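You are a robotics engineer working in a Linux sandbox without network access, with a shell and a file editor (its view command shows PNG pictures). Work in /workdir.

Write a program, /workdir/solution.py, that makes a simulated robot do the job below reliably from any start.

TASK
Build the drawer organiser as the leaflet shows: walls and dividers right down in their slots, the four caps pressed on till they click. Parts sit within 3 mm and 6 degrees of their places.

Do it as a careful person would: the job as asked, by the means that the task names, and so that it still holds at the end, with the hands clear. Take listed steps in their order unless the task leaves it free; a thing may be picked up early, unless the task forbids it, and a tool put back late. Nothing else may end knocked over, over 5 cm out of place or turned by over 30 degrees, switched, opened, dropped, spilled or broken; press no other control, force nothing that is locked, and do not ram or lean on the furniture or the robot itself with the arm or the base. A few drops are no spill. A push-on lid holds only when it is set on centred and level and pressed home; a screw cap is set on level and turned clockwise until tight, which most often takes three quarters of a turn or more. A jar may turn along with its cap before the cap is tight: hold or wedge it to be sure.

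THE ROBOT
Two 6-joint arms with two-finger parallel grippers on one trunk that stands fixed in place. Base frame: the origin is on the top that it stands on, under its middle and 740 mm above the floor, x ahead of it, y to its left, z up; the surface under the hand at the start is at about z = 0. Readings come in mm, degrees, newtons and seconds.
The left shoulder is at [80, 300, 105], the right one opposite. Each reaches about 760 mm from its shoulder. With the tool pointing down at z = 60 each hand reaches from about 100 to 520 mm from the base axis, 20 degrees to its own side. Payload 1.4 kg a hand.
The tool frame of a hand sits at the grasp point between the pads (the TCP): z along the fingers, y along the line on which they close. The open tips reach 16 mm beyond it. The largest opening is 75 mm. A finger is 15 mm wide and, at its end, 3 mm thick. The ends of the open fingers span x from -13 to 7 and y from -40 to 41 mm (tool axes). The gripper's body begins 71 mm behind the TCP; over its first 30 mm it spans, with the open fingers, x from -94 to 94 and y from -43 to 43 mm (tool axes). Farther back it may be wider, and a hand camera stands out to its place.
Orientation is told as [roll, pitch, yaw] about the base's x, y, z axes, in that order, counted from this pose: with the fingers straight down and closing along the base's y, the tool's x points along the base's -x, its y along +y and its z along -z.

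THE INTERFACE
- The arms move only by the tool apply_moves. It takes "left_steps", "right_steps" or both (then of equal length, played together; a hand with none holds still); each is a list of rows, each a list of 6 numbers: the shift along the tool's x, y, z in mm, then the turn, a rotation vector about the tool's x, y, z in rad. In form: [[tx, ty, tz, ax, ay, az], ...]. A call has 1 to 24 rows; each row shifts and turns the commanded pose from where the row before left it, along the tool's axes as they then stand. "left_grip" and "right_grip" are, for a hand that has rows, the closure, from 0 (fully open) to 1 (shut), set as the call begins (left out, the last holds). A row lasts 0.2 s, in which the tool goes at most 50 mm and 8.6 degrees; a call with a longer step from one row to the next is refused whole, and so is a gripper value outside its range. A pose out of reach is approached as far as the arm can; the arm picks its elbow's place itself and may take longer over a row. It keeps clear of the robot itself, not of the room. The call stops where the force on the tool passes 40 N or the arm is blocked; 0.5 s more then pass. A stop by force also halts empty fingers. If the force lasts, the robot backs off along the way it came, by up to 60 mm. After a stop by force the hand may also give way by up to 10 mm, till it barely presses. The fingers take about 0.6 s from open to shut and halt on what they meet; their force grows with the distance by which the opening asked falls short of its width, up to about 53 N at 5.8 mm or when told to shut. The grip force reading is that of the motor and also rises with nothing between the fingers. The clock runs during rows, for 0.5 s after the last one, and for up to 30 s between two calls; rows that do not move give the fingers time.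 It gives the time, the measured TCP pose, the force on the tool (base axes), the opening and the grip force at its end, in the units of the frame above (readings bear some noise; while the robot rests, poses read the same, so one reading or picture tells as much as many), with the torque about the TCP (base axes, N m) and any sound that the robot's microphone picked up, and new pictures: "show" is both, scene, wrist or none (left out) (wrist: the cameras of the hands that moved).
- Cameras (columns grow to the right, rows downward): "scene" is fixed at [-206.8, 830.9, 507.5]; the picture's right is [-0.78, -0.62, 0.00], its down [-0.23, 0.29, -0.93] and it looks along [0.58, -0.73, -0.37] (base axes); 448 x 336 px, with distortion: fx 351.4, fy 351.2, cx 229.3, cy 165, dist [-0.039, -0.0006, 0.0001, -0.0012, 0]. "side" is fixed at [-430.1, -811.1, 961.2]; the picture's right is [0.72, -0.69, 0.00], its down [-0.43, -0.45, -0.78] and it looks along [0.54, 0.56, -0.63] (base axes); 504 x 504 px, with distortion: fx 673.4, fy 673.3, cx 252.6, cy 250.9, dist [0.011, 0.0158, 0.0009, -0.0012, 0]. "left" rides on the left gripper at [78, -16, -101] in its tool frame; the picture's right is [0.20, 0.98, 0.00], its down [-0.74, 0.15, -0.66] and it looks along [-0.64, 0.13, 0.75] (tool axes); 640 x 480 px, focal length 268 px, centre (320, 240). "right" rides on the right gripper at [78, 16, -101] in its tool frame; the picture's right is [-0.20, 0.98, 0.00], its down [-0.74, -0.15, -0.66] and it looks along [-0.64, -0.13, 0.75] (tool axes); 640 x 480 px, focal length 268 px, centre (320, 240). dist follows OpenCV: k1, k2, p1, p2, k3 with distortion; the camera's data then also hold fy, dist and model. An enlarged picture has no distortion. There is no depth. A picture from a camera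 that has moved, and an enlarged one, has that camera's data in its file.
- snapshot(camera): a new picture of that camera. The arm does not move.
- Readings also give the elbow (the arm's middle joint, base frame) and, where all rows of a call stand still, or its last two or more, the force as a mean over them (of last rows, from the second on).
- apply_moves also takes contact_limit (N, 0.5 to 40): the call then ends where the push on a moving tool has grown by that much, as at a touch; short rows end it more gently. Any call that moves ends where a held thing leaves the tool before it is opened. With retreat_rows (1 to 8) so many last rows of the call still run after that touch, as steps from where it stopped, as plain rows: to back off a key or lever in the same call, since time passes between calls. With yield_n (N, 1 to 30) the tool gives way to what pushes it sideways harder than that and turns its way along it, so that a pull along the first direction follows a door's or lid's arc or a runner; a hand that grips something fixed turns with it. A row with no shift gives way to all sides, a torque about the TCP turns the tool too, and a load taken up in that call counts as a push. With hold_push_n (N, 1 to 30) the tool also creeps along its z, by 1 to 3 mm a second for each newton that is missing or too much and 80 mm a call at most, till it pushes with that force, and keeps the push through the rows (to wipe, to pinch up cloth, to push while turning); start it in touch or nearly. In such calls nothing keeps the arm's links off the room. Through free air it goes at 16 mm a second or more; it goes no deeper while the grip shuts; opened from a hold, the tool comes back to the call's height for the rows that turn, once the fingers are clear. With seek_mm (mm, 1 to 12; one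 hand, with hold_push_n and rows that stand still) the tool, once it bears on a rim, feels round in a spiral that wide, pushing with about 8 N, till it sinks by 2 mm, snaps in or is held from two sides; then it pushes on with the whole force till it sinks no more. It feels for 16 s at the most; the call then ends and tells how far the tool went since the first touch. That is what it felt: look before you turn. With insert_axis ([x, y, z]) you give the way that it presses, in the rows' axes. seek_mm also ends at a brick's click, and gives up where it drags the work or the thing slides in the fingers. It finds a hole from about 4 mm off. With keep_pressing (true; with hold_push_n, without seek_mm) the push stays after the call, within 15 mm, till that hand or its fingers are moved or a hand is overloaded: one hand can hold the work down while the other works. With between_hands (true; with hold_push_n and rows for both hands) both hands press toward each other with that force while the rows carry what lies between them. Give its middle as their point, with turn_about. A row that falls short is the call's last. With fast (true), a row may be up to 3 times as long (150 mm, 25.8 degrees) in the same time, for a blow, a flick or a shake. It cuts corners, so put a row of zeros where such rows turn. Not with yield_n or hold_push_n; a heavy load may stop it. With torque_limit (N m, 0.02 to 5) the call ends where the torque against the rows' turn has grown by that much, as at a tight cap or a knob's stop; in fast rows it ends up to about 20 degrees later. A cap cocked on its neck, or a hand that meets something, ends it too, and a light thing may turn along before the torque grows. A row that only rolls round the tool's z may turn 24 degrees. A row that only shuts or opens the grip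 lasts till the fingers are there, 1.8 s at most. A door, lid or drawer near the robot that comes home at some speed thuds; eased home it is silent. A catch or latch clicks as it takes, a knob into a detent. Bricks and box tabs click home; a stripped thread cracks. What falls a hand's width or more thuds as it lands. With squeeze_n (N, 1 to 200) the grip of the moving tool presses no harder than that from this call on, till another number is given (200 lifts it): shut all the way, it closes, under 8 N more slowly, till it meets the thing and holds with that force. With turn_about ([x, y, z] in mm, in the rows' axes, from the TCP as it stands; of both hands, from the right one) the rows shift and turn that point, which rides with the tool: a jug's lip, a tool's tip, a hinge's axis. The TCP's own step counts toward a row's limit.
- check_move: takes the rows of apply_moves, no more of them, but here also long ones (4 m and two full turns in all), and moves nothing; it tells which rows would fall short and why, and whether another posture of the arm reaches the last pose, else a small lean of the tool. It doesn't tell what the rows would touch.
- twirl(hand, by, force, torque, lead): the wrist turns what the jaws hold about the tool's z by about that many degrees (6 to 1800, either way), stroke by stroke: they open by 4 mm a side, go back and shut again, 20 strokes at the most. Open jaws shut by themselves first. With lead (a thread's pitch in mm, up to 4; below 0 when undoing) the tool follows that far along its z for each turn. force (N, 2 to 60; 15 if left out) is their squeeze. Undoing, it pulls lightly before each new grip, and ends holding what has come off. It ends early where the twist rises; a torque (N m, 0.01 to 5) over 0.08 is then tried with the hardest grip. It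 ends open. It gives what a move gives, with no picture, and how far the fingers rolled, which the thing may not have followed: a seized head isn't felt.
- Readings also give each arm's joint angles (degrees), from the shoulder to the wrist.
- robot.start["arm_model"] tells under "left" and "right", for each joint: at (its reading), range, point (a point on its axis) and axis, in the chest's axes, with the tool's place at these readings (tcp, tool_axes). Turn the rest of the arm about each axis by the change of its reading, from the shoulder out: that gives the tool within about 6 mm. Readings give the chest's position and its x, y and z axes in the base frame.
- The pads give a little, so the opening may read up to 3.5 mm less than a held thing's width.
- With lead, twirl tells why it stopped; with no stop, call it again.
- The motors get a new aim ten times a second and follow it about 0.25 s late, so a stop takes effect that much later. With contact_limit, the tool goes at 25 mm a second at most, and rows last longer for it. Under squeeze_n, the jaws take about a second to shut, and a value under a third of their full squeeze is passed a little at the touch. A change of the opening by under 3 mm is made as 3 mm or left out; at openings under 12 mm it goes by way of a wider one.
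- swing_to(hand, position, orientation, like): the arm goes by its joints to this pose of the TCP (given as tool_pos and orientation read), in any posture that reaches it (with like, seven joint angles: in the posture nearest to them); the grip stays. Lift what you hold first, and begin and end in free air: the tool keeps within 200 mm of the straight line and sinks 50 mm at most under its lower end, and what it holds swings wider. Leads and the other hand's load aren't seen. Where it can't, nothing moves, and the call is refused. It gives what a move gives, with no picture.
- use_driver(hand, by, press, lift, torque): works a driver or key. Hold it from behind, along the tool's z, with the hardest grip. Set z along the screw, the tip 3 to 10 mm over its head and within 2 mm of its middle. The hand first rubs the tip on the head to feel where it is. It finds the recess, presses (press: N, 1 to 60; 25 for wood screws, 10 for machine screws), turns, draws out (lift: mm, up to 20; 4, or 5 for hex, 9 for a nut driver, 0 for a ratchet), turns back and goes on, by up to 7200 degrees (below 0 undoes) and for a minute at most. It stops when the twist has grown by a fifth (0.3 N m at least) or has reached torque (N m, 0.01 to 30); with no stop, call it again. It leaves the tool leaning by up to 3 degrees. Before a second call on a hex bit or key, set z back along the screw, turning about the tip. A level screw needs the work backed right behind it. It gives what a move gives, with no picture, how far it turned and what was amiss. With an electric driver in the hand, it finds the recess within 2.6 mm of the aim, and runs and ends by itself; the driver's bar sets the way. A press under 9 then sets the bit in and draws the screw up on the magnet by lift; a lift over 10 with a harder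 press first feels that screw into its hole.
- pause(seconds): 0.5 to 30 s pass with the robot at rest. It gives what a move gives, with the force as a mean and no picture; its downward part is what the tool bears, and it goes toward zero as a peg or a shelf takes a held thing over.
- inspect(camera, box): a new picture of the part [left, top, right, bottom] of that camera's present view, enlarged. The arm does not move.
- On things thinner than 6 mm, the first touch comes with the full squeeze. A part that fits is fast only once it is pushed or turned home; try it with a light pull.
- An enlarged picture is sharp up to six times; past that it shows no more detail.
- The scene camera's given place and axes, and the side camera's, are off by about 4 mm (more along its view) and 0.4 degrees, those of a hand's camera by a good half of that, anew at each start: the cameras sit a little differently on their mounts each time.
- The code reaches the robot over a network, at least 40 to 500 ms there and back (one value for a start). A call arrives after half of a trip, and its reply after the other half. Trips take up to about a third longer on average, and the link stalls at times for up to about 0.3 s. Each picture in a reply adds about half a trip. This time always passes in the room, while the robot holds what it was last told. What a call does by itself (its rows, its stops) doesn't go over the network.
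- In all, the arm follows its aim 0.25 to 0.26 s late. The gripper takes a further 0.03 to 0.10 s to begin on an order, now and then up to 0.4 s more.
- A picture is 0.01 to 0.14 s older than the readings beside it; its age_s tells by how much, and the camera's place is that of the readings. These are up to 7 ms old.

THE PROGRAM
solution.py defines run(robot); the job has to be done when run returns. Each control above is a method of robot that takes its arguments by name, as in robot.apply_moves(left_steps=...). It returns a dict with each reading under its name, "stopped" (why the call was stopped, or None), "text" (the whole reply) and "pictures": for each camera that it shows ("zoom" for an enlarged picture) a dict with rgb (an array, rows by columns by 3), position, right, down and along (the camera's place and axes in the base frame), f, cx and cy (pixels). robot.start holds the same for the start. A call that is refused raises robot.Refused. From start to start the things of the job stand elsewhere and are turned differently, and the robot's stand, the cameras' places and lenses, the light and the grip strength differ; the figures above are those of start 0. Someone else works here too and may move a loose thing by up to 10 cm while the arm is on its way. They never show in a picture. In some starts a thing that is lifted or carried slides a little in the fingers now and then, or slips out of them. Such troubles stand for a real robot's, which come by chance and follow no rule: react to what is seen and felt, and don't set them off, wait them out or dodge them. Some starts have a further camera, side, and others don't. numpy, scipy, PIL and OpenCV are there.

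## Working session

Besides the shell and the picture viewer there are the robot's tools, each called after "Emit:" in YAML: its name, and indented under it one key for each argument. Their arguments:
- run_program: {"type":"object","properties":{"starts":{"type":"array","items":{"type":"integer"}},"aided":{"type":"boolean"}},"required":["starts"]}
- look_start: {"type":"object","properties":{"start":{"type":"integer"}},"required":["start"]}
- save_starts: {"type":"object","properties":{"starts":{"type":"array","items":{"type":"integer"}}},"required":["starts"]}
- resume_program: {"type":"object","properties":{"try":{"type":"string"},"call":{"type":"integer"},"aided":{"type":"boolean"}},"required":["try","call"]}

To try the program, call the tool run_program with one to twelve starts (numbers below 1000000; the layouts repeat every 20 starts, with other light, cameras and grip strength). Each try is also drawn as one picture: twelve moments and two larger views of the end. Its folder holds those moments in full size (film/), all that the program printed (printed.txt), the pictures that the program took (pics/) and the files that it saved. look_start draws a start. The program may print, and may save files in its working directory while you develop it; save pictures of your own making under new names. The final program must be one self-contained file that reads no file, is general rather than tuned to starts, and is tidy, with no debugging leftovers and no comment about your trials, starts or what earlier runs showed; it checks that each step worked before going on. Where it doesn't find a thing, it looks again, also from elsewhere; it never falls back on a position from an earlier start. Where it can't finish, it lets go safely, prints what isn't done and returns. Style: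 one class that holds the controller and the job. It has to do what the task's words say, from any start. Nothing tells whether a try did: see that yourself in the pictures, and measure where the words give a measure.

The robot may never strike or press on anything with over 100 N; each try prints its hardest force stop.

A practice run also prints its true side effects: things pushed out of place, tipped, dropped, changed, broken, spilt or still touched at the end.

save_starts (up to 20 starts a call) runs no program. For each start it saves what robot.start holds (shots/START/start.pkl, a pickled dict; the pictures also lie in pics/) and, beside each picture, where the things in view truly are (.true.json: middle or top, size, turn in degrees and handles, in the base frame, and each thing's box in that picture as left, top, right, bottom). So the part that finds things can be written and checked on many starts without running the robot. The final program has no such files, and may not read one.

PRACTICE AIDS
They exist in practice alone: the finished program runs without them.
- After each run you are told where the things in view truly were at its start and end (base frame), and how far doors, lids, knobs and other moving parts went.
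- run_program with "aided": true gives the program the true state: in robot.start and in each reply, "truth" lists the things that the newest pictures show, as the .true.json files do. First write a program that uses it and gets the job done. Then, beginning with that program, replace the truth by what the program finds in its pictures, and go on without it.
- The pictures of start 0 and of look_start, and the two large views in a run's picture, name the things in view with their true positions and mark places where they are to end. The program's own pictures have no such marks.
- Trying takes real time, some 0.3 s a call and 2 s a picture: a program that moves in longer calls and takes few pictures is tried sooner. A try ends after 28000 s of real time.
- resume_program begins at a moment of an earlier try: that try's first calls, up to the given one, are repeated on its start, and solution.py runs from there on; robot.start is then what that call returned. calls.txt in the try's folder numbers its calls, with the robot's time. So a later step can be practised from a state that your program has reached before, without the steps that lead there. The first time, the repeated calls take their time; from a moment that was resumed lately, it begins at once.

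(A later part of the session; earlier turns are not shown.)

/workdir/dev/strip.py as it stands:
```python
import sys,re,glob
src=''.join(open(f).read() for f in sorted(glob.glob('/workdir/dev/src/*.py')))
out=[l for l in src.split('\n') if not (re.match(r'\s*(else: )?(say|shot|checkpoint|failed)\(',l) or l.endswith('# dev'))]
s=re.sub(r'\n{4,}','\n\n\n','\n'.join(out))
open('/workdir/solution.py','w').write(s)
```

```bash
cd /workdir/dev && ls src && wc -l src/* && cat build.sh
```

```text
a_geometry.py
b_shapes.py
c_vision.py
c_z_find.py
d_grasps.py
e_state.py
f_motion.py
g_look.py
h_plan.py
i_insert.py
j_job.py
   159 src/a_geometry.py
   202 src/b_shapes.py
   243 src/c_vision.py
   242 src/c_z_find.py
   193 src/d_grasps.py
   163 src/e_state.py
   203 src/f_motion.py
   349 src/g_look.py
   143 src/h_plan.py
    96 src/i_insert.py
   577 src/j_job.py
  2570 total
#!/bin/bash
# build.sh [extra files appended after devkit]; without arguments: the final program
cd /workdir/dev
if [ $# = 0 ]; then python3 strip.py; else cat src/*.py devkit.py "$@" > ../solution.py; fi
python3 -m py_compile ../solution.py && wc -l ../solution.py
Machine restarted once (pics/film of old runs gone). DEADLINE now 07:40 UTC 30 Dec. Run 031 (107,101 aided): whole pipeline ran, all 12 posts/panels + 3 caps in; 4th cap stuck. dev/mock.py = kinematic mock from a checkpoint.
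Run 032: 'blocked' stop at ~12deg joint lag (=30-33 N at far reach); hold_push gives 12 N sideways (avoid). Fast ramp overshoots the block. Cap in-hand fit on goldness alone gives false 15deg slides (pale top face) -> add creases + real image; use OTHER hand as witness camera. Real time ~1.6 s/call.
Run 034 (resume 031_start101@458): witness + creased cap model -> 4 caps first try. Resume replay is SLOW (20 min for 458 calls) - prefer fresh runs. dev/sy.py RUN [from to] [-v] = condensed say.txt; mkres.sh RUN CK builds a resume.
Replaced drag by nudge (side push with shut tips); dev/top.py CK = top view of a checkpoint's world.
```

```bash
cd /workdir/dev && cat src/i_insert.py
```

```text
    # -----------------------------------------------------------------------------------------
    # Putting a held part in its place

    def feet(self, hand, place):
        """How far the held part's feet are from their seats, in the place's axes."""
        part = self.arms[hand].part
        now = inverse(self.bottom() @ place) @ self.tool(hand) @ part.hold
        return carry(now, FEET[part.kind]) - FEET[part.kind]

    def line_up(self, hand, over, within):
        """Holds the part just over a mouth; returns whether it is near enough to try."""
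        part = self.arms[hand].part
        feet = carry(part.hold, FEET[part.kind])
        if not self.line(hand, shift(z=1) @ over, pace=6):
            return False
        self.settle(hand, over, feet, within)
        say("over", self.miss(hand, over, feet))
        return norm(self.miss(hand, over, feet)[:, :2]).max() < 6

    def enter(self, hand, place, height, aside):
        """Tries once to get straight past the mouth at this height."""
        part = self.arms[hand].part
        mouth = self.bottom() @ place @ shift(*aside, height) @ inverse(part.hold)
        if not self.line_up(hand, shift(z=3.5) @ mouth, .6):
            return False
        self.press(hand, [(shift(z=z) @ mouth, 0, 3) for z in (-2, -10)],
                   carry(part.hold, FEET[part.kind]).mean(0))
        say("in", self.robot.n, self.feet(hand, place))
        return self.feet(hand, place)[:, 2].max() < height - (3.8 if part.kind in SMALL else 6.5)

    def lean_in(self, hand, place, height, aside):
        """Tries once to get a wall into its grooves: it leans, so that one edge finds them first."""
        def at(side, degrees, ahead, z):
            return (self.bottom() @ place @ shift(aside[1], side * (3 + aside[0] + ahead), height + z)
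                    @ turn("x", -side * degrees) @ shift(y=-3 * side) @ inverse(part.hold))

        part = self.arms[hand].part
        point = carry(part.hold, FEET[part.kind]).mean(0)
        side = max((1, -1), key=lambda side: self.leeway(hand, at(side, LEAN, 0, 0)))
        if not self.line_up(hand, at(side, LEAN, -2, 4), .7):
            return False
        # Sent straight down against the posts, the soft arm would veer; a force keeps it in place.
        force = 4 / (1000 * RAD * (self.levers(hand, self.tool(hand), point) ** 2 / STIFFNESS).sum())
        self.press(hand, [(at(side, LEAN, -2, -1), 0, 3), (at(side, LEAN, -2, -1), force, 2),
                          (at(side, LEAN, 3, -1.5), force, 4), (at(side, 0, 2, -2.5), force, 5)], point)
        say("mid", self.robot.n, side, float(force), self.feet(hand, place))
        if self.feet(hand, place)[:, 2].max() < height - 1.3:
            self.press(hand, [(at(side, 0, 0, -12), 0, 3)], point)
        say("in", self.robot.n, self.feet(hand, place))
        return self.feet(hand, place)[:, 2].max() < height - 7.5

    def lower(self, hand, place, goal):
        """Lowers the part in its slot step by step; returns whether it got down to this height."""
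        part = self.arms[hand].part
        seat, point = self.bottom() @ place, carry(part.hold, FEET[part.kind]).mean(0)
        lowest, stuck = np.inf, 0
        while stuck < 2:
            feet = self.feet(hand, place)
            say("lower", self.robot.n, feet, stuck)
            if feet[:, 2].max() < goal + 3.5:
                return True
            if np.abs(feet[:, :2]).max() > 6 or np.ptp(feet[:, 2]) > 7:
                return False
            height = feet[:, 2].mean()
            stuck, lowest = (0, height) if height < lowest - 4.5 else (stuck + 1, lowest)
            step = seat @ shift(z=max(height - 11, goal or -4))
            if not self.press(hand, [(step @ inverse(part.hold), 0, 4)], point):
                return False
        return False

    def insert(self, hand, place, attempt):
        """Takes the held part through each mouth down to its seat; returns whether it is there."""
        kind = self.arms[hand].part.kind
        mouths = MOUTHS[kind]
        for height, below in zip(mouths, (*mouths[1:], None)):
            if kind in WALLS:
                entered = self.lean_in(hand, place, height, DITHER[attempt % len(DITHER)])
            else:
                asides = np.roll(DITHER, -3 * attempt, 0)[:3 if height < mouths[0] else 2]
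                entered = any(self.enter(hand, place, height, aside) for aside in asides)
            if not (entered and self.lower(hand, place, below + 6 if below else 0)):
                return False
        return True

    def lodged(self, hand, place):
        """Whether a held panel is so far in that drawing it out could lift the assembly."""
        def deep():
            return self.holding(hand) and self.feet(hand, place)[:, 2].max() < MOUTHS[kind][-1] - 9

        kind = self.arms[hand].part.kind
        if kind in SMALL or not deep():
            return False
        self.take_aim(hand, True)
        say("LODGED", self.robot.n, self.holding(hand) and self.feet(hand, place))
        return deep()
```

```bash
cd /workdir/dev && cat ex9.py && cat src/f_motion.py
```

```text
import json
TRIALS=10
def trial(s,hand,place,rng,n,key):
    part=s.arms[hand].part; height=55
    mouth=s.bottom()@place@shift(0,0,height)
    feet,back=carry(part.hold,FEET[part.kind]),inverse(part.hold); point=feet.mean(0)
    def at(side,degrees,ahead,z,x=0):
        return mouth@shift(x,side*(3+ahead),z)@turn('x',-side*degrees)@shift(y=-3*side)@back
    P=dict(L=10,share=float(rng.choice([0,.5,1,1,1.3])),aL=float(rng.choice([-2.5,-1.5])),a2=float(rng.choice([2,4])),wig=0,base=0)
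    side=max((1,-1),key=lambda d:s.leeway(hand,at(d,10,0,0))); L=10; aL=P['aL']; P['side']=side
    over=at(side,L,aL,4)
    if not s.line(hand,shift(z=1)@over,pace=6): return
    P['settled']=int(s.settle(hand,over,feet,.7))
    R=(s.bottom()@place)[:3,:3]
    P['over']=(s.miss(hand,over,feet)@R).round(2).tolist()
    F=4*P['share']/(1000*RAD*(s.levers(hand,s.tool(hand),point)**2/STIFFNESS).sum()); d=4*(1-P['share']); P['F']=F
    if P['share']>1: d=0
    st=[(at(side,L,aL,-1),0,3),(at(side,L,aL,-1-d),F,2),(at(side,L,P['a2'],-1.5-d),F,4),(at(side,0,P['a2']-1,-2.5-d),F,5)]
    if norm(s.miss(hand,over,feet)[:,:2]).max()<6:
        s.press(hand,st,point); P['mid']=s.feet(hand,place).round(2).tolist()
        if s.feet(hand,place)[:,2].max()<54.2: s.press(hand,[(at(side,0,0,-12),0,3)],point)
        P['end']=s.feet(hand,place).round(2).tolist()
    P.update(n=n,key=key,kind=part.kind,hand=hand,call=s.robot.n,tool=s.tool(hand).round(3).tolist(),hold=part.hold.round(3).tolist(),bottom=s.state[-3:].round(2).tolist(),R=R.round(3).tolist())
    open('trials.txt','a').write(json.dumps({k:(v.item() if hasattr(v,'item') else v) for k,v in P.items()})+'\n')
    depth=height-s.feet(hand,place)[:,2].min()
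    s.send_joints(hand,[s.arms[hand].joints])
    s.line(hand,shift(z=depth+12)@s.tool(hand),pace=5)
    return 'end' in P and max(P['end'][0][2],P['end'][1][2])<47.5
STUCK={0:('long wall',32),1:('short wall',20),2:('long divider',12),3:('cross divider',12),4:('long wall',8)}
def run(robot):
    if robot.start['time']>100:
        b=resume(robot,'/workdir/runs/055_start410/ck_longider.pkl'); b.shaken=True; b.draw_bottom=lambda:0
        for p in b.parts: p.pushes=0
        advance=Builder.advance
        def adv(s,kinds):
            if 'cross divider' in kinds: raise RuntimeError('experiment over')
            return advance(s,kinds)
        Builder.advance=adv
        try: b.run()
        finally: verdict(b)
        return
    start=int(os.getcwd().split('start')[-1])
    b=Builder(Counting(robot)); b.random=np.random.default_rng(start); rng=np.random.default_rng(start+7)
    insert=Builder.insert; lower=Builder.lower; done={}; stuck=[STUCK[start%5]]
    def ins(s,hand,place,attempt):
        part=s.arms[hand].part; key=str(place[:2,3].round())
        if 'wall' in part.kind:
            while done.get(key,0)<TRIALS:
                n=done[key]=done.get(key,0)+1
                ok=trial(s,hand,place,rng,n,key)
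                if not s.holding(hand): return False
                careful=not ok and n%2==0 or n==TRIALS
                if n%5==0: s.bring(hand,s.bottom()@place@shift(z=67),12)
                if not s.holding(hand) or not s.take_aim(hand,careful): return False
        return insert(s,hand,place,attempt)
    def low(s,hand,place,goal):
        if stuck and goal==0 and s.arms[hand].part.kind==stuck[0][0]:
            lower(s,hand,place,stuck.pop()[1]); say('INJECTED stuck',s.robot.n); return False
        return lower(s,hand,place,goal)
    Builder.insert=ins; Builder.lower=low
    try: b.run()
    finally: verdict(b)
MAXFAIL=20; MAXCALLS=3000

    # -----------------------------------------------------------------------------------------
    # Moving

    def send(self, hand, commands=(), still=0, opening=None, **options):
        """Plays commanded poses, then some still rows; returns whether all of it ran."""
        arm = self.arms[hand]
        path = [arm.command]
        for goal in commands:
            start, step = path[-1], untwist(inverse(path[-1]) @ goal)
            count = int(max(norm(step[:3]) / 45, norm(step[3:]) / .14)) + 1
            path.extend(start @ twist(np.outer(np.arange(1, count + 1) / count, step)))
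        path = np.array(path + path[-1:] * still)
        rows = untwist(inverse(path[:-1]) @ path[1:])
        if opening is not None:
            options[hand + "_grip"] = float(np.clip(1 - opening / 75, 0, 1))
        for first in range(0, len(rows), 24):
            reply = self.robot.apply_moves(**{hand + "_steps": rows[first:first + 24].tolist()}, **options)
            self.take_readings(reply)
            short = "out of reach" in reply["text"]
            arm.setbacks += [self.tool(hand)] * short
            if short or reply["stopped"]:
                arm.command = tool_reading(reply, hand)
                return False
        arm.command = path[-1]
        return True

    def take_readings(self, reply):
        self.reply = reply  # dev
        self.snaps += "snap" in reply["text"]
        for hand, arm in self.arms.items():
            self.note_joints(hand, solve_joints(hand, tool_reading(reply, hand)))
            arm.opening = reply[hand + "_grip_width"]

    def send_joints(self, hand, joints, **options):
        return self.send(hand, links(hand, np.clip(joints, JOINT_LOW, JOINT_HIGH))[-1], **options)

    def allowed(self, hand, joints):
        """Whether the robot, which keeps clear of itself, would follow this path of joint angles."""
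        marks = joints[::-max(2, len(joints) // 24 + 1)][::-1]
        path = np.vstack([[self.arms[hand].command], links(hand, marks)[-1]])
        rows = untwist(inverse(path[:-1]) @ path[1:]).tolist()
        try:
            return "fall short" not in self.robot.check_move(**{hand + "_steps": rows})["text"]
        except self.robot.Refused:
            return False

    def line(self, hand, goal, pace=15, **options):
        """Moves the tool straight to goal, by pace mm a row."""
        start = self.tool(hand)
        step = untwist(inverse(start) @ goal)
        count = int(max(norm(step[:3]), 200 * norm(step[3:])) / pace) + 1
        tools = start @ twist(np.outer(np.arange(1, count + 1) / count, step))
        joints = self.joints_for(hand, tools)
        joints += FRICTION * np.tanh((joints - self.arms[hand].joints) / .3)
        reached = np.cumprod(self.leeway(hand, tools) > min(0, self.leeway(hand, start)) - 3) > 0
        return reached[0] and self.send_joints(hand, joints[reached], **options) and reached[-1]

    def miss(self, hand, goal, points):
        """How far points, given in the tool's frame, are from where the pose goal puts them."""
        return carry(self.tool(hand), points) - carry(goal, points)

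    def settle(self, hand, goal, points, sideways=.5, upright=1.5, tries=5):
        """Works against the joints' friction until the points are near enough to their aims."""
        arm = self.arms[hand]
        for _ in range(tries):
            miss = self.miss(hand, goal, points)
            if norm(miss[:, :2]).max() < sideways and np.abs(miss[:, 2]).max() < upright:
                return True
            aim = self.joints_for(hand, goal)
            lead = np.clip(solve_joints(hand, arm.command) - arm.joints, -.8, .8)
            way = np.sign(aim - arm.joints) * (np.abs(aim - arm.joints) > .12)
            lead += way * np.maximum(0, FRICTION / 2 - way * lead)
            if not self.send_joints(hand, [aim + lead]):
                break
        return False

    def room(self, *without, bottom=True, built=False):
        """Everything on the table but these parts; if built, with the organiser at its full size."""
        organiser = [(SITE if built else self.assembly, self.bottom())] if bottom else []
        loose = [(part.shape, part.pose) for part in self.parts
                 if part.state == "loose" and not any(part is other for other in without)]
        return make_room([*organiser, (ROBOT, EYE), *self.racks, *self.fixtures, *loose])

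    def bulk(self, hand, opening):
        """Spheres round the hand and what it holds."""
        spheres, part = hand_spheres(hand, opening), self.arms[hand].part
        if part:
            points = carry(part.hold, part.shape.points[::2])
            spheres = np.vstack([spheres, np.c_[points, np.ones(len(points))]])
        return spheres

    def body(self, hand, bare=False):
        """Spheres round this arm's links and hand as they stand and, unless bare, what it holds."""
        frames = self.frames(hand)
        corners = np.array([frame[:3, 3] for frame in frames[1:5]])
        bones = np.linspace(corners[:-1], corners[1:], 7).reshape(-1, 3)
        spheres = (hand_spheres if bare else self.bulk)(hand, self.arms[hand].opening)
        return np.vstack([np.c_[bones, np.full(len(bones), 42)],
                          np.c_[carry(frames[-1], spheres[:, :3]), spheres[:, 3]]])

    def ways(self, hand, goal):
        """Paths of joint angles to goal, the plainest first: they leave and arrive from above or
        along the fingers, go back by the way that the arm came, or make random detours."""
        arm, raised, back = self.arms[hand], np.outer((0, 7, 15, 26), -np.eye(6)[1]), shift(z=(-50, -110))
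        starts, goals = (np.vstack([end + raised, solve_joints(hand, links(hand, end)[-1] @ back)])
                         for end in (arm.joints, goal))
        plans = [[starts[a], goals[b]] for a, b in sorted(product(range(6), repeat=2), key=sum)]
        plans += [[*arm.way_back, end] for end in goals]
        for scatter in self.random.uniform(1, 3, 150):
            a, b = (self.random.choice(ends[1:]) + self.random.normal(size=6) * [2, 3, 5, 5, 3, 3] * scatter
                    for ends in (starts, goals))
            between = (a + b) / 2 + self.random.normal(size=6) * [12, 8, 12, 12, 12, 25] + raised[1]
            plans.append([a, between, b])
        for plan in plans:
            path = [arm.joints]
            for corner in (*np.clip(plan, JOINT_LOW, JOINT_HIGH), goal):
                step = corner - path[-1]
                count = int(np.abs(step * [1.6, 1.6, 1.3, 1, 1, .7]).max() / 1.5) + 1
                path.extend(path[-1] + np.outer(np.arange(1, count + 1) / count, step))
            yield np.array(path[1:])

    def route(self, hand, goal, opening):
        """A path to goal that keeps clear of everything known and that the robot allows, or None."""
        start, room, other = self.arms[hand].joints, self.room(), self.body(OTHER[hand])
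        spheres = self.bulk(hand, max(opening, self.arms[hand].opening))
        errors, foot = self.joint_errors(hand, goal), self.foot(hand)
        wrist = np.array([(0, 0, z, 45) for z in (0, 40, 80)])
        forearm = np.array([(0, 0, z, 42) for z in np.linspace(0, FOREARM, 7)])

        def gaps(joints):
            frames = links(hand, joints + errors)
            tools = foot @ frames[-1]
            return tools, np.c_[
                (carry(tools, spheres[:, :3])[..., 2] - spheres[:, 3]).min(1),
                np.minimum(clearance(room, tools, spheres, enough=20),
                           clearance(room, foot @ frames[4], wrist, enough=20)),
                np.minimum(sphere_gaps(other, tools, spheres), sphere_gaps(other, foot @ frames[2], forearm)),
                unfolded(hand, frames[-1])]

        def free(path, floor):
            """Near its ends, a path may be as tight as they are."""
            tools, gap = gaps(path)
            away = norm(tools[:, None, :3, 3] - ends[:, :3, 3]) + 2 * angle_between(tools[:, None], ends)
            tight = end_gaps - 1.5 + np.maximum(away - 60, 0)[..., None] * [.4, .2, .2, .2]
            return (gap >= np.minimum([floor, 16, 16, 10], tight.min(1))).all()

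        ends, end_gaps = gaps(np.array([start, goal]))
        paths = (path for floor in (CLUTTER + 18, 0) for path in self.ways(hand, goal)
                 if free(path[::6], floor) and free(path, floor))
        path = next((path for path in islice(paths, 60) if self.allowed(hand, path)), None)
        if path is None: say("NO ROUTE", self.robot.n, hand, start, goal, end_gaps)  # dev
        return path

    def travel(self, hand, goal, opening=None):
        """Goes to these joint angles by a free path; the other arm makes way if it is empty."""
        arm, other = self.arms[hand], OTHER[hand]
        if np.abs(goal - REST * MIRROR[hand]).max() > 1 and not self.arms[other].part:
            if not self.rest(other) and self.rest(hand):
                self.rest(other)
        leeway = self.leeway(hand, self.tool(hand, goal))
        path = self.route(hand, goal, opening or arm.opening) if leeway > -1 else None
        if path is None:
            arm.setbacks.append(self.tool(hand, goal))
            return False
        arm.way_back, marks = path[:len(path) // 2:-8], [0]
        for index in range(len(path)):
            ramp = min(len(marks), 1 + (len(path) - index) // 3, 5)
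            if index - marks[-1] >= ramp or index == len(path) - 1:
                marks.append(index)
        # Fingers that still reach round something don't move until they are away from it.
        late = opening is not None and any(
            clearance(self.room(), self.tool(hand)[None], hand_spheres(hand, width))[0] < 6
            for width in (opening, arm.opening))
        if not self.send_joints(hand, path[marks[1:]], still=1, opening=None if late else opening):
            return False
        if late:
            self.send(hand, still=3, opening=opening)
        # Clear of their stops, what the joints miss by beyond friction is an error in the reckoned command.
        if leeway > 4:
            arm.command = links(hand, arm.joints - .85 * np.clip(arm.joints - goal, -.7, .7))[-1]
        return True

    def rest(self, hand):
        """Takes the arm out of the way; returns whether it is."""
        goal = REST * MIRROR[hand]
        return np.abs(self.arms[hand].joints - goal).max() < 3 or self.travel(hand, goal)

    def levers(self, hand, tool, point):
        """How far an upright push at a point, given in the tool's frame, acts from each joint, in metres."""
        frames = self.frames(hand, self.joints_for(hand, tool))
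        return jacobian(frames, carry(tool, point[None])[0])[2] / RAD / 1000

    def press(self, hand, stages, point):
        """Goes through stages of (pose, force, rows), leaning on the soft joints so as to push
        down with each force at point, which is given in the tool's frame."""
        path = [solve_joints(hand, self.arms[hand].command)]
        for goal, force, rows in stages:
            aim = self.joints_for(hand, goal)
            aim += FRICTION * np.tanh((aim - self.arms[hand].joints) / .3)
            step = aim - force * self.levers(hand, goal, point) / STIFFNESS - path[-1]
            path.extend(path[-1] + np.outer(np.arange(1, rows + 1) / rows, step))
        return self.send_joints(hand, path[1:])
```

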